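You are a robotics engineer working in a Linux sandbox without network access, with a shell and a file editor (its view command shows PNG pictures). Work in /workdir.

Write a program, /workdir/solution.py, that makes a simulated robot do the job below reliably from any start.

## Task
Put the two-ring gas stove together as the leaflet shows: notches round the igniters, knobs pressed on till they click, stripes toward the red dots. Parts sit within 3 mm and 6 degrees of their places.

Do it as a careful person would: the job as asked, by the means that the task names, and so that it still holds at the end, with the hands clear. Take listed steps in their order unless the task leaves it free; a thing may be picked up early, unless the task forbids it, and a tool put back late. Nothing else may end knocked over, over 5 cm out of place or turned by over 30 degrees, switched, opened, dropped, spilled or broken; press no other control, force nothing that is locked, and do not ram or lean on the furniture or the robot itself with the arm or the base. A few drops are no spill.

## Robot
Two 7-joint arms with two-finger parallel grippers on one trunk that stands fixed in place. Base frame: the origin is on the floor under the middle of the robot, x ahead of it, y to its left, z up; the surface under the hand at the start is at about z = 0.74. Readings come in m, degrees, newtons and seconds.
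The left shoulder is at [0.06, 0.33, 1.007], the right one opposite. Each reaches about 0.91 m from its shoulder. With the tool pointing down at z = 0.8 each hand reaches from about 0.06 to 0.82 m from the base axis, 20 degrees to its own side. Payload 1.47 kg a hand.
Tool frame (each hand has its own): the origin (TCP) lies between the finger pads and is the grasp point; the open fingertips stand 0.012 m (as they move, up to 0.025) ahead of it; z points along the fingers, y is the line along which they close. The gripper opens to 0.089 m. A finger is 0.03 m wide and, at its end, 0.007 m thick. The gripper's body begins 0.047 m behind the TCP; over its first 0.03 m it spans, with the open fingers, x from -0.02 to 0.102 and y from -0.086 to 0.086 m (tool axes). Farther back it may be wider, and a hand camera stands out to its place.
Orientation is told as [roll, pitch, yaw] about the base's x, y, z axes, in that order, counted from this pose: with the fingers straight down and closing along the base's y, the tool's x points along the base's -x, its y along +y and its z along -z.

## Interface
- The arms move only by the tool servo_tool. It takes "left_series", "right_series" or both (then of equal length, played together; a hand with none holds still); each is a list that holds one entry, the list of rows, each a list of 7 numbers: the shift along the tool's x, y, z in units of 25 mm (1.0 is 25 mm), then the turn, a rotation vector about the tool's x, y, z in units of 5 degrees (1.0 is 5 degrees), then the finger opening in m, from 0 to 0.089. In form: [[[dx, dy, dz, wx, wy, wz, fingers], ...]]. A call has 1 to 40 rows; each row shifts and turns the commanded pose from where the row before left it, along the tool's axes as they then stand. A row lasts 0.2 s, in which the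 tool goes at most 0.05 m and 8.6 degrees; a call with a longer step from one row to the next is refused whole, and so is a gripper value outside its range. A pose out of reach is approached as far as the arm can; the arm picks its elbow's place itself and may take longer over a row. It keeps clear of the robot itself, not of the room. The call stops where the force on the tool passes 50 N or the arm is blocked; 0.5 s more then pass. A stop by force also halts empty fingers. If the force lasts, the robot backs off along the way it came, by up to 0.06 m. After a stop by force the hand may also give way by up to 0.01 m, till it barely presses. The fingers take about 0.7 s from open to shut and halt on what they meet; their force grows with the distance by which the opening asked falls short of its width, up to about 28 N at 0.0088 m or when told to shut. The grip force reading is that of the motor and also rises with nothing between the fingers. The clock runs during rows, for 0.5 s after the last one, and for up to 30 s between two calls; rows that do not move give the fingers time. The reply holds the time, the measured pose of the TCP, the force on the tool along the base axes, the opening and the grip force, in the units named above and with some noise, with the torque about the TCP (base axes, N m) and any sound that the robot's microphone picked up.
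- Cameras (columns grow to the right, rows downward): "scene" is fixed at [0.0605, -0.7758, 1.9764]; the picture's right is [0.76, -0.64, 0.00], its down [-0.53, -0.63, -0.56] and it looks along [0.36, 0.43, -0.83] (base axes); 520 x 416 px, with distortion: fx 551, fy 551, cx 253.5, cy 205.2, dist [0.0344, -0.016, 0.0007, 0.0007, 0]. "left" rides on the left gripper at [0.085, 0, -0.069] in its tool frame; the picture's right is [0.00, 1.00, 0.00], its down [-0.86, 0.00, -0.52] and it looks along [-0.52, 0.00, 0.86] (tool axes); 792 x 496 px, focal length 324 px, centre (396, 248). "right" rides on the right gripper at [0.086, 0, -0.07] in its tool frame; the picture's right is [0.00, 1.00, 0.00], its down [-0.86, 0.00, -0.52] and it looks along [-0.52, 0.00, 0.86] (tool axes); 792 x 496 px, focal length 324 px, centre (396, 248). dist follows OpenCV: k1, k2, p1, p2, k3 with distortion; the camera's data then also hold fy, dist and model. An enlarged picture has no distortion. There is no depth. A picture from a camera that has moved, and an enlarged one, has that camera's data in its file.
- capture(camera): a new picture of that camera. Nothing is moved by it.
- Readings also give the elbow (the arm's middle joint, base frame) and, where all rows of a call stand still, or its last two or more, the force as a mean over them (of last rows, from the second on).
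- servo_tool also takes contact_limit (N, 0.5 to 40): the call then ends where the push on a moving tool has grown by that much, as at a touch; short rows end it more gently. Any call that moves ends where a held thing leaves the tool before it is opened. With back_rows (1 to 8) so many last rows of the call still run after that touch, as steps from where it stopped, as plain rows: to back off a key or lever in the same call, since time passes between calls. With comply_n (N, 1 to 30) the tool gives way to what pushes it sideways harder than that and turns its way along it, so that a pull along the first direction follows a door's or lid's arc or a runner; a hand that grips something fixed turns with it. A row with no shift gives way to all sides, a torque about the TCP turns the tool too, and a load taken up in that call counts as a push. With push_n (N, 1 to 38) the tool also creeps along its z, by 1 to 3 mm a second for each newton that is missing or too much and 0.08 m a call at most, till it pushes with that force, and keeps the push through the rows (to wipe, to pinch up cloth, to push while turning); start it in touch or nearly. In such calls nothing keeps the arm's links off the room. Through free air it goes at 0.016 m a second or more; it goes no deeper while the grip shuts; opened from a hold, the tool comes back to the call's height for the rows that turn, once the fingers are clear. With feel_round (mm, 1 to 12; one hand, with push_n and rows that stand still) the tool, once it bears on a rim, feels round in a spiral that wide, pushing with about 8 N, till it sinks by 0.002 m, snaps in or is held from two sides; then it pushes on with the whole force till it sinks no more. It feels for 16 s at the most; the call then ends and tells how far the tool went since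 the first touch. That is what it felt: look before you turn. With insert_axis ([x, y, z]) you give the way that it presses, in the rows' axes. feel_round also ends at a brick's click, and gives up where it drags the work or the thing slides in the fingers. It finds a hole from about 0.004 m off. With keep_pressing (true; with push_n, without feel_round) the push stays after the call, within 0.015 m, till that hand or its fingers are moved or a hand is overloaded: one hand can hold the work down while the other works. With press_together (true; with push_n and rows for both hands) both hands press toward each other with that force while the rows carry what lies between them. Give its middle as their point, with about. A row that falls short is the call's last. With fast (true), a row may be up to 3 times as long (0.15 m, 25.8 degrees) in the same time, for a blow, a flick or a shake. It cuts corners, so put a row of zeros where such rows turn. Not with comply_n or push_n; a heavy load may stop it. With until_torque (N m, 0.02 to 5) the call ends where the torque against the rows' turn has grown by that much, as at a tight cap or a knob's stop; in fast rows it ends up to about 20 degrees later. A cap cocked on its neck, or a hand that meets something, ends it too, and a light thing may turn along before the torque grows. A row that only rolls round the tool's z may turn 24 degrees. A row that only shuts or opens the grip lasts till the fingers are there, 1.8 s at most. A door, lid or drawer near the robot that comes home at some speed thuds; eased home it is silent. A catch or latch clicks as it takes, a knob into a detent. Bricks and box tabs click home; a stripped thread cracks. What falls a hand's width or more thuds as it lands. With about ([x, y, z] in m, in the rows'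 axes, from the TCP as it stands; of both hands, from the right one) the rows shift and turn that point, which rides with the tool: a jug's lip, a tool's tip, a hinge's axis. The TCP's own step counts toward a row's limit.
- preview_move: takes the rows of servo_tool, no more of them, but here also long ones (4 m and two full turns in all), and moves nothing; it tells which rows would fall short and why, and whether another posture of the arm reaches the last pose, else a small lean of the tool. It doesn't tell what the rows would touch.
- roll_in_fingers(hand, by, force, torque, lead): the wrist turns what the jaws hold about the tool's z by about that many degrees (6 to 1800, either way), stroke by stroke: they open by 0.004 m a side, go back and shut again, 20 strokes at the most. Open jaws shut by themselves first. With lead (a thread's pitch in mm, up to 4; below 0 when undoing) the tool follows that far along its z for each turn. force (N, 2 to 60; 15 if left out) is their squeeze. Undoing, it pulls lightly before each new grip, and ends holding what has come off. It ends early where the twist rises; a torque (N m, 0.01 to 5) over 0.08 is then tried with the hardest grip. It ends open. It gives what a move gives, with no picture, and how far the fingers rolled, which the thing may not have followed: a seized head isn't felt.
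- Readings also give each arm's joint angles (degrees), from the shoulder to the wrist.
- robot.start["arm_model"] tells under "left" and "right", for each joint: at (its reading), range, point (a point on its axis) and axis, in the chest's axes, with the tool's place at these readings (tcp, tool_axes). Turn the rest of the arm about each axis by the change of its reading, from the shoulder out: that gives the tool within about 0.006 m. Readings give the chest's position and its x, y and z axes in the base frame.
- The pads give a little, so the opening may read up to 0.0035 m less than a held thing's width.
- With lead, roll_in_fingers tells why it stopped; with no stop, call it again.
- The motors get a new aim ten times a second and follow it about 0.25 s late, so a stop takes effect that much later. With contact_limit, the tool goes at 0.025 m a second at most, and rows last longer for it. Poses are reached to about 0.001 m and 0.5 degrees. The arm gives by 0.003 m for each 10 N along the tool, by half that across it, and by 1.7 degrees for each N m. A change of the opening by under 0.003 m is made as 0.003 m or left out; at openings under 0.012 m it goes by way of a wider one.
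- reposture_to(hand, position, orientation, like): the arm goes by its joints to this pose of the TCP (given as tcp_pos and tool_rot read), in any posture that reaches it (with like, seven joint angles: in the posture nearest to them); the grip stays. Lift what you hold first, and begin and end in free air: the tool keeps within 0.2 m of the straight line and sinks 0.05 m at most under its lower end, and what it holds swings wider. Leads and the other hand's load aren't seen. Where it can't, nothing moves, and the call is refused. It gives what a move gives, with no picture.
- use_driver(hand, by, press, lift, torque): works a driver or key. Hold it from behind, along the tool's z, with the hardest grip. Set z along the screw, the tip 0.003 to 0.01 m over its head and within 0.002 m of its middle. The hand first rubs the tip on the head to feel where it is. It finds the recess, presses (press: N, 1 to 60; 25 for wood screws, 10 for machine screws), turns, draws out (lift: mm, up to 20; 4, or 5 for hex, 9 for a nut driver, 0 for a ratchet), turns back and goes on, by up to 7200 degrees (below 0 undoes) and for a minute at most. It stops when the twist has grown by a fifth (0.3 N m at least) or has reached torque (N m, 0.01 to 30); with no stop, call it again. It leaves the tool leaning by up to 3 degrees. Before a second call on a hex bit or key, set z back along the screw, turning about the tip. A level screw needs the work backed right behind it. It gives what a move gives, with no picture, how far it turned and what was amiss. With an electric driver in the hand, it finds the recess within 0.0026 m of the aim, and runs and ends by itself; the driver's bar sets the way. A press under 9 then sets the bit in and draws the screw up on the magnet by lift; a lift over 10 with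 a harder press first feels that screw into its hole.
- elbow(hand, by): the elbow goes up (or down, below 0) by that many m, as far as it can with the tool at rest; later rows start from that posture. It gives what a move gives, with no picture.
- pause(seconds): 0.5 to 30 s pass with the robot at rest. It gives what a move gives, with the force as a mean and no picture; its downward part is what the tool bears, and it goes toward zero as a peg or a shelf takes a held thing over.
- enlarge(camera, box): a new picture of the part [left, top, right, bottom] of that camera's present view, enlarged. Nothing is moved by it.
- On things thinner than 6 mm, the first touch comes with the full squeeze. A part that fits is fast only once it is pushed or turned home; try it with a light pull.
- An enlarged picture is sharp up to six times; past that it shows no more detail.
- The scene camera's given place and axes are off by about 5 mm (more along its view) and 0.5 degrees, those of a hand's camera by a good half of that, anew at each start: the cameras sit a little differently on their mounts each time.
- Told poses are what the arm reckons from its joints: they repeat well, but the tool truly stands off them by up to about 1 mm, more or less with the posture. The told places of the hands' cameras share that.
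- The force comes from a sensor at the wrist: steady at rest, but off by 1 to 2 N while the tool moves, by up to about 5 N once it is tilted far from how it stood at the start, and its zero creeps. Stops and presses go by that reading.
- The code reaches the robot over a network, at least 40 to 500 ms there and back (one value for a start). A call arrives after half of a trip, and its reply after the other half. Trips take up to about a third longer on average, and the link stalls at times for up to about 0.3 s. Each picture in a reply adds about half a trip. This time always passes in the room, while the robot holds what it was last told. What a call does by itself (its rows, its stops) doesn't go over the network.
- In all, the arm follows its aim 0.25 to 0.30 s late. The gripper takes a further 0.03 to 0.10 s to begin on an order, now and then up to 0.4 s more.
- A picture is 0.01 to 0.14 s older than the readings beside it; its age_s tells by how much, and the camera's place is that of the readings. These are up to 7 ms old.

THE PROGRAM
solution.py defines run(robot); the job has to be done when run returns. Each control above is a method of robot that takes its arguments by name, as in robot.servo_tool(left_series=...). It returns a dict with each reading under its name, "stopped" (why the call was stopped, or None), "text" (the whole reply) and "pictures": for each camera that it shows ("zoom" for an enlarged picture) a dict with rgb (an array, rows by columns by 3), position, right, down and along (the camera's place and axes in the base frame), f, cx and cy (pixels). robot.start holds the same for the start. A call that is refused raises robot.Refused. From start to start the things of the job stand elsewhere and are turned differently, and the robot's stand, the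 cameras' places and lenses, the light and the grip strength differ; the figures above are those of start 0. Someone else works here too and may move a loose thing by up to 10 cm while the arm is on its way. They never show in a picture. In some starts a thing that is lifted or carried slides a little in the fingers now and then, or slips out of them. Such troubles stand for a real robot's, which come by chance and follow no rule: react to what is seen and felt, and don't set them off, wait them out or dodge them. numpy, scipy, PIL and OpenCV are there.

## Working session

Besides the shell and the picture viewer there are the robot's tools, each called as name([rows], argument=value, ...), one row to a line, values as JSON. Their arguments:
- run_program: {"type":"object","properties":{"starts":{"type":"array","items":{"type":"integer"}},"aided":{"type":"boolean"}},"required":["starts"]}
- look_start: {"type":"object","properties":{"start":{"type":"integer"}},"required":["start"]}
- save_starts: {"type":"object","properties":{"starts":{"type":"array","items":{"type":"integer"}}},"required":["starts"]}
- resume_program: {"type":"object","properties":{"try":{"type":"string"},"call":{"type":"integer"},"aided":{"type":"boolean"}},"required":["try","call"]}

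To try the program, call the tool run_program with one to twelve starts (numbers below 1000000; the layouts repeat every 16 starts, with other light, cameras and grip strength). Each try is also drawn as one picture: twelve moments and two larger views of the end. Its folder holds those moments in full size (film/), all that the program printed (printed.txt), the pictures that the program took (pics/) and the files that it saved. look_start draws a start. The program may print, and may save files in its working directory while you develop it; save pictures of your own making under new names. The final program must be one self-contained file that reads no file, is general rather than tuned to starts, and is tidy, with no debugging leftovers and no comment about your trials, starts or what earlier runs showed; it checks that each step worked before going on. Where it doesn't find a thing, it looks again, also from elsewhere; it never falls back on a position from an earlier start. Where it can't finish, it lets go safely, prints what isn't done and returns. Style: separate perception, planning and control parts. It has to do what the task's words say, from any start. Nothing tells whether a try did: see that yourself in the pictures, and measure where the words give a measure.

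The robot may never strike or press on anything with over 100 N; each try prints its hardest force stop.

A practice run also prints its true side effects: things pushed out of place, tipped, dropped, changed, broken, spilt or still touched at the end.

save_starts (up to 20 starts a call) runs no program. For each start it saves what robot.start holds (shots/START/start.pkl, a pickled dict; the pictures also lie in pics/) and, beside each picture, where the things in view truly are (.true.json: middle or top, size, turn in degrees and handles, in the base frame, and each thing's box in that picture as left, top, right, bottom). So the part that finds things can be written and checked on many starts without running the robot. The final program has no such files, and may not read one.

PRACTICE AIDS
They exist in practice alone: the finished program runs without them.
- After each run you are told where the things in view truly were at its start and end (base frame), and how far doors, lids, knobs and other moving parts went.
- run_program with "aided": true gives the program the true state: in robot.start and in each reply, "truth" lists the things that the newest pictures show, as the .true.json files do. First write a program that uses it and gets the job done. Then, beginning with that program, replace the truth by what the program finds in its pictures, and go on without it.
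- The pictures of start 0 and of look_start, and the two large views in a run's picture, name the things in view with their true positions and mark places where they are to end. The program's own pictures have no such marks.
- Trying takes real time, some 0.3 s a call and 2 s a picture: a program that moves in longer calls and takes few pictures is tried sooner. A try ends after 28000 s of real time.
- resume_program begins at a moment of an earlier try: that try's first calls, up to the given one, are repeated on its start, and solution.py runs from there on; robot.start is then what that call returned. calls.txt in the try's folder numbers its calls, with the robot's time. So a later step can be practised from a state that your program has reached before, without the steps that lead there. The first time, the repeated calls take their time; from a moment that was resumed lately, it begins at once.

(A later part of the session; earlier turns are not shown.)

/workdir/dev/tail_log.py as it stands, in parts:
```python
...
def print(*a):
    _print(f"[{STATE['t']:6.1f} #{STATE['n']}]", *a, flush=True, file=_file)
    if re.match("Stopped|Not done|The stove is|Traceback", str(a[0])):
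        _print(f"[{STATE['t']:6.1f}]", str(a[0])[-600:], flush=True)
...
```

```bash
cd /workdir && sed -n 1,330p src/c_perception.py
```

```text
# ======================================================================================
# Perception
# ======================================================================================

def sampled(image, pixels):
    """The image's values at a 2-D array of pixel positions; zero outside."""
    return cv2.remap(image, pixels.astype(np.float32), None, cv2.INTER_LINEAR)


class View:
    """A picture, the pose of its camera (x right, y down, z along) and the bodies known to be in the way."""

    def __init__(self, picture, pose, blockers=()):
        self.picture, self.pose, self.blockers = picture, pose, list(blockers)
        self.rgb, self.f = picture["rgb"], picture["f"]
        self.centre = np.array([picture["cx"], picture["cy"]]) - 0.5
        self.size = np.array(self.rgb.shape[1::-1], float)
        self._spread = {}

    def placed(self, pose):
        return View(self.picture, pose, self.blockers)

    def project(self, points):
        local = (points - self.pose[:3, 3]) @ self.pose[:3, :3]
        depth = np.maximum(local[..., 2], 1e-3)
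        return self.centre + self.f * local[..., :2] / depth[..., None], depth

    def on_plane(self, pixels, height):
        """Where the pixels' rays meet the level plane at that height."""
        flat = (np.asarray(pixels) - self.centre) / self.f
        rays = flat @ self.pose[:3, :2].T + self.pose[:3, 2]
        return self.pose[:3, 3] + rays * (height - self.pose[2, 3]) / np.minimum(rays[..., 2:], -1e-3)

    def sees(self, points, margin=1.5 * MM, others=()):
        pixels, depth = self.project(points)
        border = (margin * self.f / depth)[:, None]
        seen = ((pixels > border) & (pixels < self.size - 1 - border)).all(1)
        for body in (*self.blockers, *others):
            back = inverse(body.pose)
            skin = margin if body in self.blockers else -0.25 * MM
            seen &= ~body.shape.hides(carried(back, points), carried(back, self.pose[:3, 3]), skin)
        return seen

    def faces(self, poses):
        """Whether a round thing at each pose is seen other than edge-on, when it would match any straight edge."""
        rays = poses[..., :3, 3] - self.pose[:3, 3]
        return np.abs((rays * poses[..., :3, 2]).sum(-1)) > 0.3 * np.linalg.norm(rays, axis=-1)

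    def colours(self, points):
        return sampled(self.rgb, self.project(points)[0][None])[0].astype(float)

    @cached_property
    def white(self):
        return np.percentile(self.rgb[::4, ::4].mean(2), 80)

    @cached_property
    def edges(self):
        """Thin edges as 2-vectors with twice the gradient's angle; a distinct edge has length 1."""
        image = cv2.GaussianBlur(np.sqrt(self.rgb.astype(np.float32) + 6), (0, 0), 1.0)
        gradient = cv2.Scharr(image, -1, 1, 0) + 1j * cv2.Scharr(image, -1, 0, 1)
        doubled = (gradient ** 2).sum(2)
        strength, angle = np.abs(doubled), np.angle(doubled) / 2
        across = np.dstack([np.cos(angle), np.sin(angle)])
        grid = np.dstack(np.meshgrid(*(np.arange(n, dtype=np.float32) for n in self.size)))
        ahead, behind, *flanks = (sampled(strength, grid + across * step) for step in (1, -1, 3, -3))
        sharpness = np.maximum(np.sqrt(strength) - np.sqrt(np.minimum(*flanks)), 0) ** 2
        faint = 6 * np.median(strength[strength > 0]) + 4
        thin = np.exp(2j * angle) * ((strength >= ahead) & (strength > behind)) * sharpness / (sharpness + faint)
        return np.dstack([thin.real, thin.imag]).astype(np.float32)

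    def spread_edges(self, blur):
        """The edges, spread by about that many pixels."""
        sigma = 2 ** (max(0, round(2 * math.log2(blur))) / 2)
        if sigma not in self._spread:
            shrink = max(1, int(sigma / 2))
            small = cv2.resize(self.edges, None, fx=1 / shrink, fy=1 / shrink, interpolation=cv2.INTER_AREA)
            small = cv2.GaussianBlur(small, (0, 0), sigma / shrink) * (sigma * math.sqrt(2 * math.pi))
            small /= (1 + np.linalg.norm(small, axis=2, keepdims=True) ** 4) ** 0.25
            self._spread[sigma] = cv2.resize(small, None, fx=shrink, fy=shrink, interpolation=cv2.INTER_LINEAR)
        return self._spread[sigma]

    def agreement(self, poses, points, tangents, blur):
        """For each pose, how well the edge points lie on edges of the picture: from about 0 to 1."""
        local = (inverse(self.pose) @ poses).astype(np.float32)
        rotation = local[:, :3, :3].transpose(0, 2, 1)
        places, ways = points.astype(np.float32) @ rotation + local[:, None, :3, 3], tangents.astype(np.float32) @ rotation
        depth = np.maximum(places[..., 2:], 1e-3)
        flat = places[..., :2] / depth
        u, v = np.moveaxis(ways[..., :2] - flat * ways[..., 2:], -1, 0)
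        found = sampled(self.spread_edges(blur * self.f / float(depth.mean())), flat * self.f + self.centre)
        length = np.hypot(u, v) + 1e-6
        return -((found[..., 0] * (u * u - v * v) + found[..., 1] * 2 * u * v) / length).sum(1) / length.sum(1)


@dataclass(frozen=True)
class Doubt:
    """How far off a pose may be, in the body's own axes: sideways, up, in tilt and in yaw."""
    side: float
    up: float
    tilt: float
    yaw: float

    def sigmas(self):
        return np.array([self.side, self.side, self.up, self.tilt, self.tilt, self.yaw]) + 1e-7


def varied(body, changes):
    """The body's pose with each change (shift, then rotation vector) made about its middle."""
    steps = np.tile(np.eye(4), (len(changes), 1, 1))
    steps[:, :3, :3] = Rotation.from_rotvec(changes[:, 3:], degrees=True).as_matrix()
    steps[:, :3, 3] = changes[:, :3] + body.shape.middle - steps[:, :3, :3] @ body.shape.middle
    return body.pose @ steps


class Matcher:
    """Scores poses near a body's by the edges that the views can see of it there."""

    def __init__(self, body, views, others=(), which=None):
        shape, self.sights = body.shape, []
        wanted = np.ones(len(shape.points), bool) if which is None else which
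        for view in views:
            seen = wanted & view.sees(carried(body.pose, shape.points), others=(body, *others))
            if seen.sum() > max(7, 0.12 * wanted.sum()):
                self.sights.append((view, shape.points[seen], shape.tangents[seen]))
        self.shown = sum(len(points) for _, points, _ in self.sights)

    def __call__(self, poses, blur):
        return sum((view.agreement(poses, points, tangents, blur) * len(points) / self.shown
                    for view, points, tangents in self.sights), np.zeros(len(poses)))


FINE = 0.35 * MM


def fitted(body, views, doubt, others=(), which=None, samples=120):
    """The pose near the body's at which its edges match the views best, and that match.
    The search is the cross-entropy method, from coarse to fine."""
    random, sigmas = np.random.default_rng(0), doubt.sigmas()
    mean, scatter = np.zeros(6), np.eye(6)
    reach = sigmas * np.array([1, 1, 1, *[math.radians(body.shape.radius)] * 3])
    coarse = max(0.45 * reach.max(), 2 * FINE)
    for blur in [*np.geomspace(coarse, FINE, 2 + int(math.log2(coarse / FINE))), FINE]:
        matcher = Matcher(Body(body.shape, varied(body, mean[None] * sigmas)[0]), views, others, which)
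        scatter += np.diag(np.minimum(0.6 * blur / reach, 0.7) ** 2)
        for _ in range(4):
            tries = np.vstack([mean, random.multivariate_normal(mean, scatter, samples, method="cholesky")])
            scores = matcher(varied(body, tries * sigmas), blur) - 0.004 * (tries ** 2).sum(1)
            best = tries[np.argsort(-scores)[:samples // 7]]
            scatter = 0.3 * scatter + 0.7 * (best - mean).T @ (best - mean) / len(best)
            mean = best.mean(0)
    pose = varied(body, mean[None] * sigmas)
    return pose[0], float(matcher(pose, FINE)[0])


# ---- the stove, and the cameras' places on their mounts

def red_dots(view):
    """Middles, in pixels, of the small solid red spots in a picture."""
    rgb = view.rgb.astype(np.float32)
    redness = (rgb[..., 0] - rgb[..., 1]) / (rgb[..., 0] + rgb[..., 1] + 20)
    red = (redness > 0.2) & (rgb[..., 2] > 0.72 * rgb[..., 1])
    _, _, boxes, middles = cv2.connectedComponentsWithStats(red.astype(np.uint8))
    dots = []
    for (x, y, width, height, area), middle in zip(boxes[1:], middles[1:]):
        patch = redness[max(y - 3, 0):y + height + 3, max(x - 3, 0):x + width + 3]
        if 8 < area < 900 and area > 0.5 * width * height and patch.shape == (height + 6, width + 6):
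            ground = np.median(np.r_[patch[0], patch[-1], patch[:, 0], patch[:, -1]])
            cover = np.clip(((patch - ground) / (np.percentile(patch, 95) - ground + 1e-6) - 0.2) / 0.6, 0, 1)
            moments = cv2.moments(cover)
            if ground < 0.12 and moments["m00"] > 0:
                dots.append((x - 3 + moments["m10"] / moments["m00"], y - 3 + moments["m01"] / moments["m00"]))
    return np.array(dots).reshape(-1, 2)


def find_stove(views):
    """The stove's pose, from a pair of red dots round which its outline shows; None if there is none."""
    best, best_score = None, 0.3
    for view in views:
        eye = view.pose[:3, 3]
        for pair in itertools.permutations(view.on_plane(red_dots(view), eye[2] - 1), 2):
            large, small = eye + (pair - eye) * math.dist(*DOTS) / max(math.dist(*pair), MM)
            if abs(large[2] - STOVE_HEIGHT * MM - ROUGH_TABLE_HEIGHT) < 0.06:
                pose = level((large + small) / 2, bearing(large - small) - 90)
                score = Matcher(Body(STOVE, pose), [view])(pose[None], 2 * MM)[0]
                if score > best_score:
                    best, best_score = pose, score
    return best


def calibrated(views, mount, stove):
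    """The camera's true place on the hand and the stove's pose, from views of the red dots.
    Also the mean miss that is left."""
    sightings = []
    for view in views:
        found = red_dots(view)
        for dot, expected in zip(DOTS, view.project(carried(stove, DOTS))[0]):
            gaps = np.linalg.norm(found - expected, axis=1)
            if len(found) and gaps.min() < 30:
                sightings.append((view, dot, found[gaps.argmin()]))

    def changed(values):
        shift = frame(values[:3] * MM, Rotation.from_rotvec(values[3:6], degrees=True).as_matrix())
        return shift, stove @ level(values[6:9] * MM, values[9])

    def misses(values):
        shift, pose = changed(values)
        gaps = []
        for view, dot, seen in sightings:
            pixel, depth = view.placed(view.pose @ shift).project(carried(pose, dot))
            gaps.extend((pixel - seen) * depth / view.f / MM)
        return np.r_[np.array(gaps) / 0.35, values[:3] / 2.5, values[3:6] / 0.25, values[6:] / 20]

    values = least_squares(misses, np.zeros(10), loss="soft_l1", f_scale=2).x
    shift, pose = changed(values)
    miss = 0.35 * MM * misses(values)[:-10].std() if len(sightings) >= 8 else np.inf
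    return mount @ shift, pose, miss


# ---- what else is on and by the table

class TableMap:
    """The table seen from above, put together from several views: where bare wood shows, and how light it is."""

    CELL = 3 * MM

    def __init__(self, views, height):
        self.height = height
        self.xs, self.ys = np.arange(0.1, 1.3, self.CELL), np.arange(-0.9, 0.9, self.CELL)
        self.grid = np.dstack(np.meshgrid(self.xs, self.ys, height + BOARD_HEIGHT / 2, indexing="ij"))
        woods, lights = [], []
        for view in views:
            rgb = cv2.GaussianBlur(view.rgb.astype(np.float32), (0, 0), 1)
            warmth = (rgb[..., 0] - rgb[..., 2]) / (rgb[..., 0] + rgb[..., 2] + 10)
            wood = np.clip((warmth - np.percentile(warmth, 90) + 0.27) / 0.18, 0, 1).astype(np.float32)
            light = rgb.mean(2) / np.median(rgb.mean(2)[wood > 0.9])
            pixels = view.project(self.grid)[0]
            seen = view.sees(self.grid.reshape(-1, 3), 4 * MM).reshape(pixels.shape[:2])
            woods.append(np.where(seen, sampled(wood, pixels), -1))
            lights.append(np.where(seen, sampled(light, pixels), -1))
        self.wood, self.light = np.max(woods, 0), np.max(lights, 0)
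        rows, columns = (np.flatnonzero((self.wood > 0.8).sum(axis) * self.CELL > 0.2) for axis in (1, 0))
        self.front, self.sides = self.xs[rows[0]], self.ys[columns[[0, -1]]]

    def _best_match(self, pattern, yaws, taken):
        """Level pose at which a pattern of wood (+) and not wood (-) fits best, off the bodies taken."""
        steps = np.arange(-90, 91) * self.CELL / MM
        x, y = np.meshgrid(steps, steps, indexing="ij")
        wood = np.where(self.wood < 0, 0, self.wood - 0.5).astype(np.float32)
        free = np.all([body.distance(self.grid) > 0.03 for body in taken], 0)
        free &= (self.ys > self.sides[0] + 0.1) & (self.ys < self.sides[1] - 0.1) & (self.xs > self.front + 0.1)[:, None]
        best, best_score = None, 0.2
        for yaw in yaws:
            cos, sin = math.cos(math.radians(yaw)), math.sin(math.radians(yaw))
            kernel = pattern(cos * x + sin * y, cos * y - sin * x).astype(np.float32)
            scores = cv2.filter2D(wood, -1, kernel * 2 / np.abs(kernel).sum(), borderType=cv2.BORDER_CONSTANT) * free
            row, column = np.unravel_index(scores.argmax(), scores.shape)
            if scores[row, column] > best_score:
                best, best_score = level((self.xs[row], self.ys[column], self.height), yaw), scores[row, column]
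        return best

    def _find(self, shape, pattern, yaws, taken):
        pose = self._best_match(pattern, yaws, taken)
        if pose is None:
            return []
        return [Body(shape, self._best_match(pattern, yaw_of(pose) + np.arange(-3, 3.1, 0.5), taken))]

    def furnishings(self, stove):
        """The drying boards and the leaflet."""
        def edge(outside):
            return np.clip(outside / 2, -1, 1) * (np.abs(outside) < 9)

        def board(x, y):
            return edge(np.maximum(np.abs(x) - 165, np.abs(y) - 122.5))

        def leaflet_foot(x, y):
            return edge(-x) * (np.abs(y) < 210) + 2 * edge((np.abs(y) - 210) / 2) * (np.abs(x - 15) < 15)

        found = []
        for _ in range(2):
            found += self._find(BOARD, board, np.arange(-90, 90, 4), [stove, *found])
        return found + self._find(LEAFLET, leaflet_foot, np.arange(-40, 41, 4), [stove, *found])

    def walls(self):
        """A wall at each side of the table beyond which it is light, as a wall is and the floor isn't."""
        found = []
        for side, outward in zip(self.sides, (-1, 1)):
            beyond = self.light[:, np.abs(self.ys - side - 0.045 * outward) < 0.03]
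            if (beyond > 0).any() and np.median(beyond[beyond > 0]) > 0.6:
                found.append(Body(WALL, level((0, side, 0), 90 * outward)))
        return found


# ---- the parts

SPOT_SPACING = 3 * MM


def has_finish(kind, pose, view):
    """Whether the part shows a colour that its material can have, highlights included."""
    inner, outer, low, high = kind.shape.tubes[0, :4]
    if 60 < tilt_of(pose) < 120:
        face = carried(pose, circle(outer, 32) + (0, 0, (low + high) / 2))
    else:
        face = carried(pose, circle((inner + 3 * outer) / 4, 32) + (0, 0, high if tilt_of(pose) < 90 else low))
    face = face[view.sees(face, others=(Body(kind.shape, pose),))]
    if len(face) < 8:
        return False
    red, green, blue = np.median(view.colours(face), 0) / view.white
    light, warmth = (red + green + blue) / 3, (red - blue) / (red + blue + 0.06)
    finish = kind.finish if tilt_of(pose) < 120 else "plain"
    return {"metal": abs(warmth) < 0.15 and light > 0.33, "brass": warmth > 0.17 or (warmth > 0 and light > 0.9),
            "enamel": light < 0.72, "plain": abs(warmth) < 0.2 and light < 1.15}[finish]


def shows_by_marks(kind, pose):
    """Of a knob that has fallen over, the circles alone show too little."""
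    return kind is KNOB and tilt_of(pose) > TIPPED


def postures(kind, tilts):
    """Poses with the part's middle at the origin, leaning by each of the tilts toward all sides."""
    for tilt in tilts:
        for side in np.linspace(0, 360, max(1, round(18 * math.sin(math.radians(tilt)))), endpoint=False):
            leaning = turn("z", side) @ turn("y", tilt)
            for yaw in range(0, 180, 45 if shows_by_marks(kind, leaning) else 180):
                yield leaning @ turn("z", yaw) @ frame(-kind.shape.middle)


def thinned(things, count):
    return things[np.linspace(0, len(things) - 1, count).astype(int)]
```

```bash
cd /workdir && sed -n 330,630p src/c_perception.py
```

```text
    return things[np.linspace(0, len(things) - 1, count).astype(int)]


def resting_on(spots, posture, shape):
    """The poses in which a shape in that posture comes to rest over each of the spots."""
    relief, heights = spots[..., 2].astype(np.float32), np.zeros(spots.shape[:2])
    for x, y, z in carried(posture, thinned(shape.probes, 48)):
        shift = np.float32([[1, 0, -y / SPOT_SPACING], [0, 1, -x / SPOT_SPACING]])
        heights = np.maximum(heights, cv2.warpAffine(relief, shift, relief.shape[::-1], flags=cv2.INTER_NEAREST) - z)
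    poses = np.tile(posture, (relief.size, 1, 1))
    poses[:, :3, 3] += np.c_[spots.reshape(-1, 3)[:, :2], heights.ravel()]
    return poses


def likely_poses(kind, views, spots, tilts, stove):
    """The poses, resting on the spots (a grid of points), in which the part's edges show best; best first."""
    shape, count = kind.shape, spots[..., 0].size
    blur = max(1.8 * MM, 0.05 * shape.radius if max(tilts) else 0)
    sights = [np.flatnonzero(view.sees(spots.reshape(-1, 3) + shape.middle, 4 * MM, [stove])) for view in views]
    best_scores, best_poses = np.zeros(count), np.zeros((count, 4, 4))
    for posture in postures(kind, tilts):
        poses, scores, view_counts = resting_on(spots, posture, shape), np.zeros(count), np.zeros(count)
        showing = ~shape.hides(shape.points, carried(inverse(posture), (0, 0, 1)), -0.25 * MM)
        edges = thinned(np.flatnonzero(showing & (~shape.is_mark | shows_by_marks(kind, posture))), 36)
        for view, sight in zip(views, sights):
            seen = sight[view.faces(poses[sight])]
            view_counts[seen] += 1
            for some in (seen[first:first + 4000] for first in range(0, len(seen), 4000)):
                scores[some] += view.agreement(poses[some], shape.points[edges], shape.tangents[edges], blur)
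        scores /= view_counts + 0.2
        better = scores > best_scores
        best_scores[better], best_poses[better] = scores[better], poses[better]
    highest = cv2.dilate(best_scores.reshape(spots.shape[:2]), np.ones((7, 7))).ravel()
    peaks = np.flatnonzero((best_scores == highest) & (best_scores > 0.17))
    return best_poses[peaks[np.argsort(-best_scores[peaks])]]


def stripe_shows(pose, views):
    """How much lighter the knob's bar is along its stripe than along its other end."""
    stripe = np.c_[np.linspace(5, 13, 9), np.zeros(9), np.full(9, 26)] * MM
    both = carried(pose, np.vstack([stripe, stripe * (-1, 1, 1)]))
    greys = [view.colours(both).mean(1).reshape(2, -1).mean(1) for view in views if view.sees(both).all()]
    return sum(marked - plain for marked, plain in greys)


def best_yaws(kind, pose, views, others, count):
    """The pose, turned about its axis in the ways in which the part's marks show best."""
    turned = np.array([pose @ turn("z", yaw) for yaw in np.arange(0, kind.period, 3)])
    blur = max(0.7 * MM, 0.03 * kind.shape.radius)
    scores = np.concatenate([Matcher(Body(kind.shape, group[2]), views, others, kind.shape.is_mark)(group, blur)
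                             for group in turned.reshape(-1, 5, 4, 4)])
    peaks = np.flatnonzero((scores >= np.roll(scores, 1)) & (scores >= np.roll(scores, -1)))
    return turned[peaks[np.argsort(-scores[peaks])][:count]]


def measured(kind, pose, views, doubt, others=()):
    """A part's pose, from a guess with that doubt, and how well it matches the views (about 1 if well)."""
    shape, starts = kind.shape, [pose]
    if shows_by_marks(kind, pose):
        doubt = replace(doubt, yaw=min(doubt.yaw, 20))
    elif doubt.yaw > 20 and kind.period:
        pose = fitted(Body(shape, pose), views, replace(doubt, yaw=0), others, ~shape.is_mark)[0]
        starts = best_yaws(kind, pose, views, others, 3 if kind is KNOB else 1)
        doubt = replace(doubt, yaw=6) if kind is KNOB else Doubt(min(doubt.side, 2 * MM), doubt.up, doubt.tilt / 2, 3)
    doubt = doubt if kind.period else replace(doubt, yaw=0)
    pose, score = max((fitted(Body(shape, start), views, doubt, others) for start in starts), key=lambda fit: fit[1])
    if kind is KNOB and stripe_shows(pose, views) < 0:
        pose, score = fitted(Body(shape, pose @ turn("z", 180)), views, Doubt(MM, MM, 2, 2), others)
    return pose, score / kind.usual_match


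@dataclass(frozen=True, eq=False)
class Sighting:
    """A pose in which a part may lie, how well it matches, and that weighed by how much of the part shows."""
    kind: Kind
    pose: np.ndarray
    quality: float
    weight: float


def sightings(kind, views, spots, lies, fixed, count, last_seen=()):
    """Where a part may be, off the fixed bodies, with the weightiest first. It is looked for where it was
    last seen, and in each of its lies at that many of the spots."""
    def is_possible(pose):
        return (not collides(kind, pose, fixed)
                and any(has_finish(kind, pose, view) for view in nearest_views(views, kind, pose)))

    guesses, found, stove = list(last_seen), [], next(body for body in fixed if body.shape is STOVE)
    for tilts in lies:
        guesses += itertools.islice(filter(is_possible, likely_poses(kind, views, spots, tilts, stove)), count)
    standing = [body for body in fixed if body.shape not in (TABLE, BOARD)]
    for guess in guesses:
        pose = measured(kind, guess, nearest_views(views, kind, guess), Doubt(3 * MM, 3 * MM, 8, 180), standing)[0]
        matcher = Matcher(Body(kind.shape, pose), nearest_views(views, kind, pose), standing)
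        quality = matcher(pose[None], FINE)[0] / kind.usual_match
        if quality > 0.55 and not collides(kind, pose, fixed):
            found.append(Sighting(kind, pose, quality, (quality - 0.5) * matcher.shown / len(kind.shape.points)))
    return sorted(found, key=lambda sighting: -sighting.weight)


def find_parts(kinds, views, spots, fixed, last_seen=()):
    """Poses for parts of these kinds that lie about flat; None for one not found.
    They are looked for at the spots, and where bodies of their shape were last seen."""
    options = [sighting for kind in dict.fromkeys(kinds)
               for sighting in sightings(kind, views, spots, [FLAT], fixed, kinds.count(kind) + 6,
                                         [body.pose for body in last_seen if body.shape is kind.shape])]
    found, taken = [None] * len(kinds), []
    for sighting in sorted(options, key=lambda sighting: -sighting.quality):
        slots = [index for index, kind in enumerate(kinds) if kind is sighting.kind and found[index] is None]
        if slots and sighting.quality > 0.6 and not collides(sighting.kind, sighting.pose, taken):
            found[slots[0]] = sighting.pose
            taken.append(Body(sighting.kind.shape, sighting.pose))
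    return found


def nearest_views(views, kind, pose):
    """The three nearest of the views that face a part at that pose and show its middle."""
    middle = carried(pose, kind.shape.middle) + circle(0.012, 8)
    showing = [view for view in views if view.faces(pose) and view.sees(middle).all()]
    return sorted(showing, key=lambda view: apart(view.pose, pose))[:3]


def collides(kind, pose, bodies):
    """Whether a part there would be well inside one of the bodies, or in the place of its like."""
    shape, pose = kind.shape, raised(pose, 3 * MM)
    rounds, filling = carried(pose, shape.points[~shape.is_mark]), carried(pose, shape.filling)
    upper = rounds[rounds[:, 2] >= np.median(rounds[:, 2])]
    near = [body for body in bodies if body.distance(carried(pose, shape.middle)) < shape.radius]
    return (any((body.distance(upper) < 0).mean() > 0.3 for body in near)
            or any(body.shape is shape and apart(pose, body.pose) < 0.02 for body in near)
            or sum((body.distance(filling) < 0).mean() for body in near if len(body.shape.tubes)) > 0.2)


# ---- what is known

@dataclass(eq=False)
class Part:
    """One of the parts, the burner that it is for, where it last was, and how the work on it has gone.
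    It is located while it is known to lie there."""
    kind: Kind
    burner: str
    pose: np.ndarray = None
    located: bool = False
    done: bool = False
    tries: int = 0
    vain_searches: int = 0
    grips_tried: list = field(default_factory=list)

    def __str__(self):
        return self.kind.name if self.burner in self.kind.name else f"{self.kind.name} of the {self.burner} burner"

    @property
    def body(self):
        return Body(self.kind.shape, self.pose)


class Scene:
    """The stove, what stands round it, and the parts in the leaflet's order."""

    def __init__(self):
        self.stove = self.table_map = self.table = None
        self.furnishings, self.walls = [], []
        steps = [dict.fromkeys(BURNER_Y, DISH), HEADS, RINGS, LIDS, dict.fromkeys(BURNER_Y, SUPPORT),
                 dict.fromkeys(BURNER_Y, KNOB)]
        self.parts = [Part(kind, burner) for step in steps for burner, kind in step.items()]

    def to_do(self):
        return [part for part in self.parts if not part.done]

    def map_table(self, stove, views):
        """Take the stove's pose, which the parts on it share, and find what stands round it."""
        for part in self.parts:
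            if part.pose is not None and part.pose[2, 3] > self.stove[2, 3] - 0.01:
                part.pose = stove @ inverse(self.stove) @ part.pose
        self.stove, self.table_map = stove, TableMap(views, stove[2, 3] - STOVE_HEIGHT * MM)
        self.table = Body(TABLE, level((self.table_map.front, 0, self.table_map.height)))
        self.furnishings, self.walls = self.table_map.furnishings(Body(STOVE, stove)), self.table_map.walls()

    def find_loose_parts(self, views):
        """Find the parts that aren't in place yet. Of two alike, each burner gets the one on its side."""
        loose = self.to_do()
        last_seen = [part.body for part in loose if part.pose is not None]
        fixed = self.bodies(*loose)
        poses = find_parts([part.kind for part in loose], views, self.spots(fixed), fixed, last_seen)
        for part, pose in zip(loose, poses):
            part.pose, part.located = part.pose if pose is None else pose, pose is not None
        for a, b in itertools.combinations([part for part in loose if part.located], 2):
            if a.kind is b.kind and (a.pose - b.pose)[:2, 3] @ (self.place(a) - self.place(b))[:2, 3] < 0:
                a.pose, b.pose = b.pose, a.pose

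    def refresh(self, view):
        """Check the loose parts that a view shows, and look nearby for any that has gone."""
        gone = [part for part in self.to_do() if part.located and nearest_views([view], part.kind, part.pose)
                and measured(part.kind, part.pose, [view], Doubt(2 * MM, 3 * MM, 5, 10))[1] < 0.75]
        for part in list(gone):
            fixed = self.bodies(*gone)
            pose = find_parts([part.kind], [view], self.spots(fixed, part.pose), fixed)[0]
            if pose is not None:
                part.pose = pose
                gone.remove(part)

    def look_for(self, part, views, around=None, reach=0.0):
        """Sightings of a part that may lie any way up, on anything: round a pose, or anywhere.
        Only the weightiest one at each place is kept."""
        kind, fixed, kept = part.kind, self.bodies(part), []
        hints = [] if around is None else [around]
        if hints and OVERTURNED in kind.lies:
            hints.append(around @ frame((0, 0, kind.shape.tubes[0, 3])) @ turn("x", 180))
        for sighting in sightings(kind, views, self.spots(fixed, around, reach), kind.lies, fixed, 6, hints):
            if all(apart(sighting.pose, other.pose) > 0.025 for other in kept):
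                kept.append(sighting)
        return kept

    def confirms(self, view, part, place, tolerance):
        """Whether a close view shows the part at that place; if so, its pose is taken from the view."""
        others = self.near(Body(part.kind.shape, place), part)
        pose, match = measured(part.kind, place, [view], Doubt(tolerance / 3, 0.7 * MM, 0.5, 1.5), others)
        turned = wrapped(yaw_of(pose) - yaw_of(place), part.kind.period) if part.kind.period else 0
        if match < 0.65 or np.abs(pose - place)[:3, 3].max() > tolerance or abs(turned) > 4.5:
            return False
        part.pose = pose
        return True

    def settled(self, kind, pose):
        """The pose, made level and put on the ground if it is nearly so, and lifted out of the ground."""
        height = self.ground(pose[:3, 3])
        if tilt_of(pose) < 3.5 and abs(pose[2, 3] - height) < 2.5 * MM:
            return level((*pose[:2, 3], (2 * height + pose[2, 3]) / 3), yaw_of(pose))
        points = carried(pose, kind.shape.points)
        depth = (self.ground(points) - points[:, 2]).max()
        return raised(pose, depth / 2) if tilt_of(pose) > TIPPED and 0 < depth < 4 * MM else pose

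    def place(self, part):
        """Where a part belongs: a head's notch to the front, a stripe to the back, prongs on the diagonals."""
        yaw = 180 if part.kind in HEADS.values() else 45 if part.kind is SUPPORT else 0
        return self.fitting(part).pose @ level((0, 0, part.kind.seat), yaw)

    def fitting(self, part):
        return self.stem(part.burner) if part.kind is KNOB else self.seat(part.burner)

    def guide(self, part):
        """The part that centres this one in its place; None if the stove's own fitting does."""
        below = {RINGS[part.burner]: HEADS[part.burner], LIDS[part.burner]: RINGS[part.burner], SUPPORT: DISH}
        return next((other for other in self.parts
                     if other.kind is below.get(part.kind) and other.burner == part.burner), None)

    def sighted_place(self, part, place, look, held):
        """A part's place, corrected by where a view (look gives one of a body) shows what will centre it there."""
        guide = self.guide(part)
        body, height = (guide.body, guide.kind.seat) if guide else (self.fitting(part), 0.0)
        body = Body(body.shape, level((*body.pose[:2, 3], self.stove[2, 3] + height), yaw_of(body.pose)))
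        pose, match = fitted(body, [look(body)], Doubt(2 * MM, 0.7 * MM, 0, 0), self.near(body, part) + [held])
        if match < 0.35:
            doubtful = guide or part
            doubtful.done = doubtful.located = False
            raise Setback("its place doesn't show where it was")
        return level(pose[:3, 3] + (0, 0, part.kind.seat - height), yaw_of(place))

    def seat(self, burner):
        return Body(SEATS[burner], self.stove @ frame((SEAT_X * MM, BURNER_Y[burner] * MM, 0)))

    def stem(self, burner):
        return Body(STEM, self.stove @ frame((STEM_X * MM, BURNER_Y[burner] * MM, 0)))

    def fixtures(self):
        if self.stove is None:
            return []
        fittings = [fitting(burner) for fitting in (self.seat, self.stem) for burner in BURNER_Y]
        return [self.table, Body(STOVE, self.stove), *fittings, *self.furnishings, *self.walls]

    def bodies(self, *without):
        return self.fixtures() + [part.body for part in self.parts if part.located and part not in without]

    def near(self, body, *without):
        """The parts and fittings that may hide some of a body."""
        return [other for other in self.bodies(*without) if len(other.shape.tubes)
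                and other.shape is not body.shape and apart(other.pose, body.pose) < 0.12]

    def ground(self, points):
        """The height of the table, board or stove top under each point."""
        return self.relief([body for body in self.fixtures() if body.shape in (BOARD, STOVE)], points)

    def relief(self, bodies, points):
        """The height of the table, or of the bodies on it, at each point."""
        tops = [body.top(points) for body in bodies if body.shape not in (LEAFLET, WALL)]
        return np.maximum(np.max(tops, 0), self.table_map.height)

    def spots(self, bodies, around=None, reach=0.14):
        """A grid of points on top of the bodies: all over the table, or round a pose."""
        low, high = np.array([(self.table_map.front, self.table_map.sides[0]), (1.05, self.table_map.sides[1])])
        if around is not None:
            low, high = around[:2, 3] - reach, around[:2, 3] + reach
        xs, ys = (np.arange(first, last, SPOT_SPACING) for first, last in zip(low, high))
        grid = np.dstack(np.meshgrid(xs, ys, 0.0, indexing="ij"))
        grid[..., 2] = self.relief(bodies, grid)
        return grid
```

```bash
cd /workdir && ls runs | tail -8; ls runs/021*; cat dev/tail_log.py dev/tail_drop.py dev/tail_flip.py dev/show.sh dev/summ.sh dev/build.sh
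```

```text
019_start50
019_start51
020_start52
020_start53
020_start54
020_start55
020_start56
021_start48
calls.txt
film
film.png
log.pkl
log.txt
pics
printed.txt
solution.py


# ---------------- dev logging (not part of the final program)
import pickle, re, time, traceback
np.set_printoptions(precision=2, suppress=True, linewidth=200)
LOG = {"views": [], "events": []}
STATE = {"t": 0.0, "truth": [], "ctx": [], "n": 0}
_print = print
_file = open("log.txt", "w")
def print(*a):
    _print(f"[{STATE['t']:6.1f} #{STATE['n']}]", *a, flush=True, file=_file)
    if re.match("Stopped|Not done|The stove is|Traceback", str(a[0])):
        _print(f"[{STATE['t']:6.1f}]", str(a[0])[-600:], flush=True)
_call0 = Arm._call
def _call(self, control, **arguments):
    STATE["n"] += 1
    r = _call0(self, control, **arguments)
    STATE["t"] = r.get("time", STATE["t"])
    if r.get("truth"):
        STATE["truth"] = r["truth"]
    text = r["text"]
    if arguments.get("feel_round"):
        print("   FEEL", " / ".join(l for l in text.splitlines() if "first touch" in l or "felt" in l or "stopped" in l)[:400], "| tool x", self.pose[:2, 0])
    notes = [l for l in text.splitlines() if re.search("leant|hardest|heard|stopped|short|slid|left the", l)]
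    if notes or r["stopped"]:
        print("   ~", self.side, control, {k: v for k, v in arguments.items() if not k.endswith("series")} if control == "servo_tool" else "",
              "|", str(r["stopped"]).split(";")[0].replace("the force on the tool changed by as much as was asked", "touch").replace("stopped in ", ""), "|", " / ".join(n[:160] for n in notes if not n.startswith("stopped")), "F", r.get(f"{self.side}_ft_force"))
    return r
Arm._call = _call
_view0 = Arm._view
def _view(self, picture):
    v = _view0(self, picture)
    p = dict(picture); p["rgb"] = cv2.imencode(".png", picture["rgb"])[1]
    LOG["views"].append(dict(n=STATE["n"], ctx=list(STATE["ctx"]), side=self.side, picture=p, tool=self.pose.copy(), pose=v.pose.copy(), mount=self.mount.copy(), width=self.width,
                             load=None if self.load is None else self.load.pose.copy(), truth=STATE["truth"]))
    return v
Arm._view = _view
_Y0 = {SUPPORT: 45, KNOB: 90, HEADS["large"]: -90, HEADS["small"]: -90}
def _truth_err(kind, pose):
    name = {"pan support": "round pan support", "knob": "stove knob"}.get(kind.name, kind.name)
    ts = [t for t in STATE["truth"] if t["name"] == name]
    if not ts or pose is None:
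        return ""
    c = carried(pose, [0, 0, {DISH: 6.35, SUPPORT: 23, KNOB: 13}.get(kind, 8.5 if "head" in name else 5.5 if "ring" in name else 4.5) * MM])
    t = min(ts, key=lambda t: math.dist(t["centre"], c))
    return "err" + str(np.r_[(c - t["centre"]) * 1e3, tilt_of(pose) - t.get("tilt", 0), wrapped(yaw_of(pose) - t["yaw"] - _Y0[kind], kind.period) if kind.period else 0])
def _ps(pose):
    return "None" if pose is None else f"({pose[0,3]:.4f} {pose[1,3]:.4f} {pose[2,3]:.4f} yaw {yaw_of(pose):.1f} tilt {tilt_of(pose):.1f})"
_measured0 = measured
def measured(kind, pose, views, doubt, others=()):
    p, q = _measured0(kind, pose, views, doubt, others)
    if STATE["ctx"] and STATE["ctx"][-1] in ("remeasure", "measure_load", "confirms"):
        d = inverse(pose) @ p
        print(f"     {STATE['ctx'][-1]}: q {q:.2f} {_ps(p)} moved {d[:3,3]*1e3} {rotation_between(pose, p)} {_truth_err(kind, p)}")
    LOG["events"].append(dict(n=STATE["n"], ctx=list(STATE["ctx"]), kind=kind.name, start=pose, pose=p, q=q)) if STATE["ctx"] and STATE["ctx"][-1] in ("remeasure", "measure_load", "confirms") else None
    return p, q
_fitted0 = fitted
def fitted(body, views, doubt, others=(), which=None, **kw):
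    p, q = _fitted0(body, views, doubt, others, which, **kw)
    if STATE["ctx"] and STATE["ctx"][-1] == "sighted_place":
        print(f"     guide: match {q:.2f} {_ps(p)} moved {(p - body.pose)[:3,3]*1e3}")
        LOG["events"].append(dict(n=STATE["n"], ctx=list(STATE["ctx"]), kind="guide", start=body.pose, pose=p, q=q))
    return p, q
def _wrap(cls, name, after=None, static=False):
    f0 = getattr(cls, name)
    def f(*a, **k):
        STATE["ctx"].append(name)
        try:
            r = f0(*a, **k)
        finally:
            STATE["ctx"].pop()
        if after:
            after(r, *a)
        return r
    f.__name__ = name
    setattr(cls, name, staticmethod(f) if static else f)
def _after_find(r, scene, views):
    print("stove", _ps(scene.stove), "table front", round(scene.table_map.front, 3), scene.table_map.sides, "walls", [round(w.pose[1, 3], 3) for w in scene.walls])
    print("furnishings", [_ps(b.pose) for b in scene.furnishings])
    for p in scene.parts:
        if not p.done:
            print("   ", p, _ps(p.pose))
_wrap(Scene, "sighted_place")
_wrap(Scene, "find_loose_parts", _after_find)
_refresh0 = Scene.refresh
def _refresh(self, view):
    before = {p: p.pose for p in self.parts}
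    STATE["ctx"].append("refresh"); _refresh0(self, view); STATE["ctx"].pop()
    for p in self.parts:
        if p.pose is not before[p]:
            print("   refresh: gone", p, _ps(before[p]), "->", _ps(p.pose))
Scene.refresh = _refresh
_wrap(Scene, "look_for", lambda r, sc, part, views, *a: print("   look_for", len(views), "views", a[1:], [f"w{s.weight:.2f} q{s.quality:.2f} {_ps(s.pose)} {_truth_err(s.kind, s.pose)}" for s in r[:2]]))
_wrap(Job, "choose_grip", lambda r, job, part, sh: print(f"   grip: {r[0].side} step {r[2].__name__} cost {r[1].cost:.1f} tilt {tilt_of(part.pose @ r[1].tool @ FINGERS_DOWN):.0f} spin {r[0].build.spin(part.pose @ r[1].tool):.0f} open {r[1].opening:.3f}"))
_wrap(Arm, "lower", lambda r, arm, place, *a: print(f"   lower: left over {arm.height_over(place)*1e3:.1f} mm"))
_wrap(Scene, "confirms", lambda r, *a: r or print("   NOT confirmed"))
_wrap(Arm, "grasp", lambda r, arm, *a: print(f"   grasp: {arm.side} width {arm.width:.4f}"))
for _n in ("remeasure", "measure_load", "glance_at", "search", "approach", "pick", "hover", "seat", "set_aside", "install", "turn_over", "survey", "look_round", "free_hands", "inspect"):
    _wrap(Job, _n)
_try0 = Job.fit
def _try(self, part, *a):
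    print(f"== {part} (try {part.tries})")
    STATE["ctx"] = [str(part)]
    sc = self.scene
    LOG.setdefault("scenes", []).append(dict(n=STATE["n"], stove=sc.stove, height=sc.table_map.height, front=sc.table_map.front, sides=sc.table_map.sides, walls=[w.pose for w in sc.walls],
        furnishings=[(b.shape is BOARD, b.pose) for b in sc.furnishings], parts=[(p.pose, p.done) for p in sc.parts]))
    return _try0(self, part, *a)
Job.fit = _try
_cal0 = calibrated
def calibrated(views, mount, stove):
    r = _cal0(views, mount, stove)
    print("calibrated: miss", round(r[2] * 1e3, 2), "mount shift", (inverse(mount) @ r[0])[:3, 3] * 1e3, rotation_between(mount, r[0]), _ps(r[1]))
    return r
_run0 = run
def run(robot):
    try:
        _run0(robot)
    except Exception:
        print(traceback.format_exc())
    print("cpu", time.process_time())
    pickle.dump(LOG, open("log.pkl", "wb"))


# ---------------- dev: drop every part once on its way, photograph it, and go on to the next
import random as _random
LOG["drops"] = []
def _truth_of(job, part, near):
    arm = job.arms[0]
    arm._call("pause", seconds=1.5)
    arm._call("capture", camera="scene")
    name = {"pan support": "round pan support", "knob": "stove knob"}.get(part.kind.name, part.kind.name)
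    ts = [t for t in STATE["truth"] if t["name"] == name]
    twin = [p for p in job.scene.parts if p.kind is part.kind and p is not part and p.pose is not None]
    if twin and len(ts) > 1:
        ts.remove(min(ts, key=lambda t: math.dist(t["centre"][:2], twin[0].pose[:2, 3])))
    return min(ts, key=lambda t: math.dist(t["centre"][:2], near[:2, 3])) if ts else None
_RND = _random.Random()
_hover1 = Job.hover
def _drop_on_way(self, arm, part, share):
    places, obstacles = alike(part.kind, self.scene.place(part)), self.obstacles(arm, part)
    place = plan_placing(arm.build, arm.load, arm.width, places, obstacles)[1]
    goal = hover_pose(arm.build, place @ inverse(arm.load.pose), arm.width, arm.load, obstacles)
    poses = route(arm.build, arm.joints, arm.pose, goal, arm.width, obstacles, arm.load)
    js = [np.array(arm.joints)] + [arm.build.joints_for(p) for p in poses]
    path = [arm.build.forward(j)[0] for a, b in zip(js, js[1:]) for j in np.linspace(a, b, 200)[1:]]
    path = path + between(goal, moved(goal, ((place @ inverse(arm.load.pose)) - goal)[:3, 3] * (1, 1, 0)), 0.002, 1)
    steps, last = [], arm.pose
    for p in path:
        if not is_near(p, last, 0.032, 7):
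            steps.append(p); last = p
    steps.append(path[-1])
    k = min(len(steps) - 1, int(share * len(steps)))
    rows, here = [], arm.pose
    for i, pose in enumerate(steps[:k + 3]):
        rows.append([*((inverse(here) @ pose)[:3, 3] / 0.025).tolist(), *(rotation_between(here, pose) / 5).tolist(), 0.0 if i < k else min(OPEN, arm.width + 0.004)])
        here = pose
    load = arm.load
    for first in range(0, len(rows), 40):
        arm._read(arm._call("servo_tool", **{f"{arm.side}_series": [rows[first:first + 40]]}))
    arm.opening = min(OPEN, arm.held_width + 0.004)
    print(f"   DROP {part} at step {k}/{len(steps)} {_ps(steps[k] @ load.pose)}")
    return steps[k] @ load.pose
def _hover(self, arm, part):
    if getattr(part, "dropped", 0) >= (DROPS_EACH if part.kind.shape.radius < 0.05 or not PHOTOS else part.burner == "large") or _RND.random() > DROP_CHANCE:
        return _hover1(self, arm, part)
    part.dropped = getattr(part, "dropped", 0) + 1
    at = _drop_on_way(self, arm, part, _RND.random() * (0.8 if part.kind is not KNOB else 0.6))
    arm.held_width = 1.0
    truth = _truth_of(self, part, at)
    print("   LANDED", truth)
    sc = self.scene
    LOG["drops"].append(dict(n=STATE["n"], part=sc.parts.index(part), at=at, truth=truth, all=STATE["truth"], parts=[(p.pose, p.done) for p in sc.parts], fell_from=arm.held.pose))
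    if PHOTOS and truth and truth["centre"][2] > 0.7 and (truth["tilt"] > 4 or _RND.random() < 0.3):
        load, opening = arm.load, arm.opening
        arm.let_go()
        first = STATE["n"]
        spot = level(truth["centre"])
        aim = LOG["drops"][-1]["fell_from"][:3, 3].copy(); aim[2] = sc.ground(aim)
        a = self.arms_by_nearness(frame(aim))[0]
        part.pose = level((*truth["centre"][:2], sc.ground(np.array(truth["centre"]))))
        for pose in poses_round(a.build, a.lens, aim, self.obstacles(a)):
            try:
                self.travel(a, pose)
            except Setback:
                continue
            a.set_opening(OPEN)
            STATE["ctx"].append("photo"); a.capture(); a.enlarge(Body(Shape(circles=[(part.kind.shape.radius / MM + 4, 0)]), spot)); STATE["ctx"].pop()
        LOG["drops"][-1]["photos"] = (first, STATE["n"])
        self.in_hand = None
        part.pose = level((*truth["centre"][:2], sc.ground(np.array(truth["centre"]))))
        if truth["tilt"] > 40:
            part.done = True
            sc.extra = getattr(sc, "extra", []) + [Body(Shape(tubes=[(0, part.kind.shape.radius / MM, -20, 20)]), spot)]
    raise Setback("it slipped out of the fingers")
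Job.hover = _hover
_assemble0 = Job.assemble
def _assemble(self):
    if not PHOTOS:
        return _assemble0(self)
    self.get_ready()
    for part in self.scene.parts:
        while not part.done and part.tries < 2 + DROPS_EACH:
            part.tries += 1
            try:
                self.fit(part)
            except Setback as setback:
                print(f"Trouble with the {part}: {setback}.")
        part.done = True
Job.assemble = _assemble


# ---------------- dev: lay chosen parts down overturned before they are installed
_install1, _ready1 = Job.install, Job.get_ready
def _ready(self):
    _ready1(self)
    for i, p in enumerate(self.scene.parts):
        p.done = i in SKIP
Job.get_ready = _ready
def _install(self, arm, part):
    if self.scene.parts.index(part) not in FLIP or getattr(part, "flipped", False):
        return _install1(self, arm, part)
    print("   FLIPPING", part)
    self.measure_load(arm, part)
    kind, taker = part.kind, self.other(arm)
    top = kind.shape.tubes[0, 3]
    fake = Kind("fake", Shape(circles=[(kind.shape.tubes[0, 1] / MM, 0), (kind.shape.tubes[0, 1] / MM, top / MM)], tubes=[(0, kind.shape.tubes[0, 1] / MM, 0, top / MM)]), "x", 0, 0, 0, 1)
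    flip = frame((0, 0, top)) @ turn("x", 180)
    arm.load = Body(fake.shape, arm.load.pose @ flip)
    keep = self.measure_load
    self.measure_load = lambda *a: None
    part.kind = fake
    lower0 = taker.lower
    extra = kind.shape.probes[:, 2].max() - top
    taker.lower = lambda place, h, sink: lower0(raised(place, extra) @ turn("x", TIP.get(self.scene.parts.index(part), 0)), h, sink)
    try:
        self.turn_over(arm, part)
        part.flipped = True
    finally:
        part.kind = kind
        del self.measure_load, taker.lower
    part.located = False
    raise Setback("flipped on purpose")
_install.__name__ = "install"
Job.install = _install
Job.inspect = lambda self: None
#!/bin/bash
# usage: show.sh run_dir [pattern]
sed -e 's/stopped: stopped in row \([0-9]*\) ([a-z]* hand): the force on the tool changed by as much as was asked; the commanded pose now lies on the row.s line, as far along as the tool got/touch r\1/' $(ls $1/log.txt $1/printed.txt 2>/dev/null | head -1) | cut -c1-${W:-170} | grep -E "${2:-.}"
#!/bin/bash
for d in "$@"; do echo "--- $d"; W=200 /workdir/dev/show.sh $d "Trouble|stopped [0-9-]|leant|hardest|gone|Stopped|Not done|together|None\)|None$|step (set|turn)|look_for|heard: [^s]|Traceback|Error|NOT|couldn't|limit': 8|feel_round" | grep -v "\] *~.*| None |  F"; /workdir/dev/show.sh $d "lower" | awk '{printf "%s ", $(NF-1)}'; echo; done
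#!/bin/bash
cd /workdir; cat src/[a-f]_*.py > dev/lib.py; cat dev/lib.py $1 > solution.py; python3 -m py_compile solution.py && echo built
```

```bash
cd /workdir && d=$(ls -d runs/021*|head -1); sed -n 150,175p $d/calls.txt | cut -c1-420
```

```text
150 292.7 s servo_tool
151 293.9 s pause
152 294.2 s enlarge
153 297.9 s servo_tool
154 299.5 s servo_tool
155 301.3 s servo_tool
156 303.5 s servo_tool
157 308.1 s reposture_to
158 309.3 s pause
159 309.5 s enlarge
160 309.9 s enlarge
161 312.1 s servo_tool
162 313.4 s servo_tool
163 314.4 s servo_tool
164 315.3 s servo_tool
165 316.2 s servo_tool
166 318.4 s servo_tool
167 319.7 s pause
168 319.9 s enlarge
169 338.2 s servo_tool
170 340.1 s servo_tool
171 342.1 s servo_tool
172 345.3 s reposture_to
173 348.6 s reposture_to
174 350.0 s servo_tool
175 351.2 s pause
```

```bash
cd /workdir && W=260 dev/show.sh runs/021_start48 | awk '{n=$0; sub(/.*#/,"",n); n=n+0; if (n>=140 && n<=215) print}'
```

```text
[ 277.9 #141]    ~ left servo_tool {'contact_limit': 4.5} | row 11 (left hand): touch |  F [-0.2, 0.2, 0.7]
[ 277.9 #141]    lower: left over 0.1 mm
[ 281.2 #143] == large burner head (try 3)
[ 288.0 #148]      remeasure: q 1.63 (0.5601 -0.0261 0.7966 yaw -4.5 tilt 0.2) moved [-2.39  1.29  0.3 ] [ 0.27 -0.11 -4.37] err[-0.89 -0.04  1.06  0.19  0.53]
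[ 288.0 #148]      remeasure: q 1.63 (0.5601 -0.0260 0.7966 yaw -4.4 tilt 0.2) moved [ 0.    0.   -0.01] [0.04 0.   0.06] err[-0.89 -0.04  1.05  0.17  0.58]
[ 288.0 #148]    grip: right step install cost 0.0 tilt 0 spin 274 open 0.072
[ 293.9 #152]      remeasure: q 1.45 (0.5603 -0.0258 0.7965 yaw -4.5 tilt 0.6) moved [0.15 0.3  0.18] [ 0.54  0.22 -0.02] err[-0.67  0.15  0.97  0.59  0.51]
[ 293.9 #152]      remeasure: q 1.45 (0.5606 -0.0259 0.7962 yaw -4.3 tilt 0.4) moved [ 0.31 -0.07 -0.29] [-0.24  0.02  0.15] err[-0.36  0.09  0.68  0.39  0.65]
[ 301.3 #155]    grasp: right width 0.0570
[ 309.3 #159]      measure_load: q 1.38 (0.6111 0.0818 0.8244 yaw -178.3 tilt 2.2) moved [ 1.21 -1.13 -0.17] [-1.57 -1.36  1.44] err[-1.65 -0.4  -0.11 -0.82 -0.26]
[ 309.3 #160]      guide: match 0.80 (0.6436 0.0434 0.7966 yaw 0.0 tilt 0.0) moved [-0.35  0.22  0.39]
[ 318.4 #166]    ~ right servo_tool {'contact_limit': 4.5} | row 8 (right hand): touch |  F [0.2, 0.0, -0.7]
[ 318.4 #166]    lower: left over 10.2 mm
[ 319.7 #168]      measure_load: q 1.40 (0.6422 0.0444 0.8101 yaw -179.8 tilt 1.2) moved [ 0.61 -0.73 -1.08] [-0.91 -0.92  0.38] err[-1.64  0.26 -0.44 -0.84  0.23]
[ 338.2 #169]    FEEL the right tool went since the first touch: [0.0011, -0.0013, -0.0044] | tool x [ 0.62 -0.78]
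[ 342.1 #171] Trouble with the large burner head: the right hand didn't get where it was sent (out of reach).
[ 342.1 #171] == large burner head (try 4)
[ 361.4 #182]    look_for 3 views (0.18,) ['w1.01 q0.93 (0.6449 0.0426 0.7998 yaw -178.4 tilt 0.8) err[-0.04  0.55  0.31  0.85  0.56]']
[ 391.2 #192]    look_for 3 views (0.09,) ['w2.18 q1.42 (0.6451 0.0425 0.7998 yaw -178.8 tilt 0.1) err[0.13 0.47 0.28 0.12 0.19]']
[ 391.2 #192]    grip: left step install cost 0.0 tilt 0 spin 177 open 0.072
[ 401.9 #196]      remeasure: q 1.40 (0.6450 0.0424 0.7998 yaw -178.7 tilt 0.2) moved [0.08 0.03 0.05] [ 0.01 -0.08  0.1 ] err[0.07 0.44 0.33 0.18 0.29]
[ 401.9 #196]      remeasure: q 1.40 (0.6451 0.0422 0.8003 yaw -178.5 tilt 0.5) moved [-0.08  0.19  0.52] [ 0.08 -0.28  0.2 ] err[0.19 0.26 0.85 0.46 0.49]
[ 408.7 #199]    grasp: left width 0.0570
[ 413.5 #203]      measure_load: q 1.32 (0.6022 0.0679 0.8252 yaw -179.9 tilt 0.4) moved [-0.4  0.   0.4] [-0.45 -0.09  0.19] err[ 0.2  -0.19 -0.27  0.39  0.09]
[ 413.5 #204]      guide: match 0.77 (0.6452 0.0431 0.7967 yaw 0.0 tilt 0.0) moved [ 1.27 -0.16  0.52]
[ 421.1 #208]    ~ left servo_tool {'contact_limit': 4.5} | row 10 (left hand): touch |  F [-0.1, 0.1, -0.6]
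[ 421.1 #208]    lower: left over 6.7 mm
[ 422.4 #210]      measure_load: q 1.40 (0.6460 0.0432 0.8075 yaw 179.7 tilt 0.7) moved [-0.03  0.1   0.16] [-0.28 -0.64 -0.4 ] err[ 0.08  0.1  -0.01 -0.3  -0.31]
[ 431.4 #211]    FEEL the left tool went since the first touch: [-0.0012, -0.0003, -0.001] / stopped in row 5 (left hand): it sank and bears again, or is held from two sides; the commanded pose is now the measured one | tool x [ 0.87 -0.5 ]
[ 431.4 #211]    ~ left servo_tool {'push_n': 8, 'feel_round': 3, 'insert_axis': [-0.005235963831419579, -0.0034906035662378137, 0.9999801999887294]} | row 5 (left hand): it sank and bears again, or is held from two sides |  F [0.1, 0.1, 1.2]
[ 435.9 #215]      confirms: q 1.36 (0.6444 0.0431 0.8003 yaw -179.9 tilt 0.2) moved [ 0.84 -0.04  0.15] [ 0.07 -0.24  0.03] err[0.41 0.11 0.82 0.25 0.08]
[ 435.9 #215] The large burner head is in place.
[ 435.9 #215] == knob of the large burner (try 1)
```

```bash
cd /workdir && cat > solution.py <<'EOF'
def run(robot):
    s = robot.start
    print(s["text"])
    w = s["right_grip_width"] + 0.012
    r = robot.servo_tool(right_series=[[[0,0,0,0,0,0,w]]*2])
    print({k: r[k] for k in r if k.startswith("right") or k == "stopped"})
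    r = robot.servo_tool(right_series=[[[0,0,-0.56,0,0,0,w]]*5 + [[0,0,0,0,0,0,w]]])
    print(r["text"])
EOF
```

```text
(no output)
```

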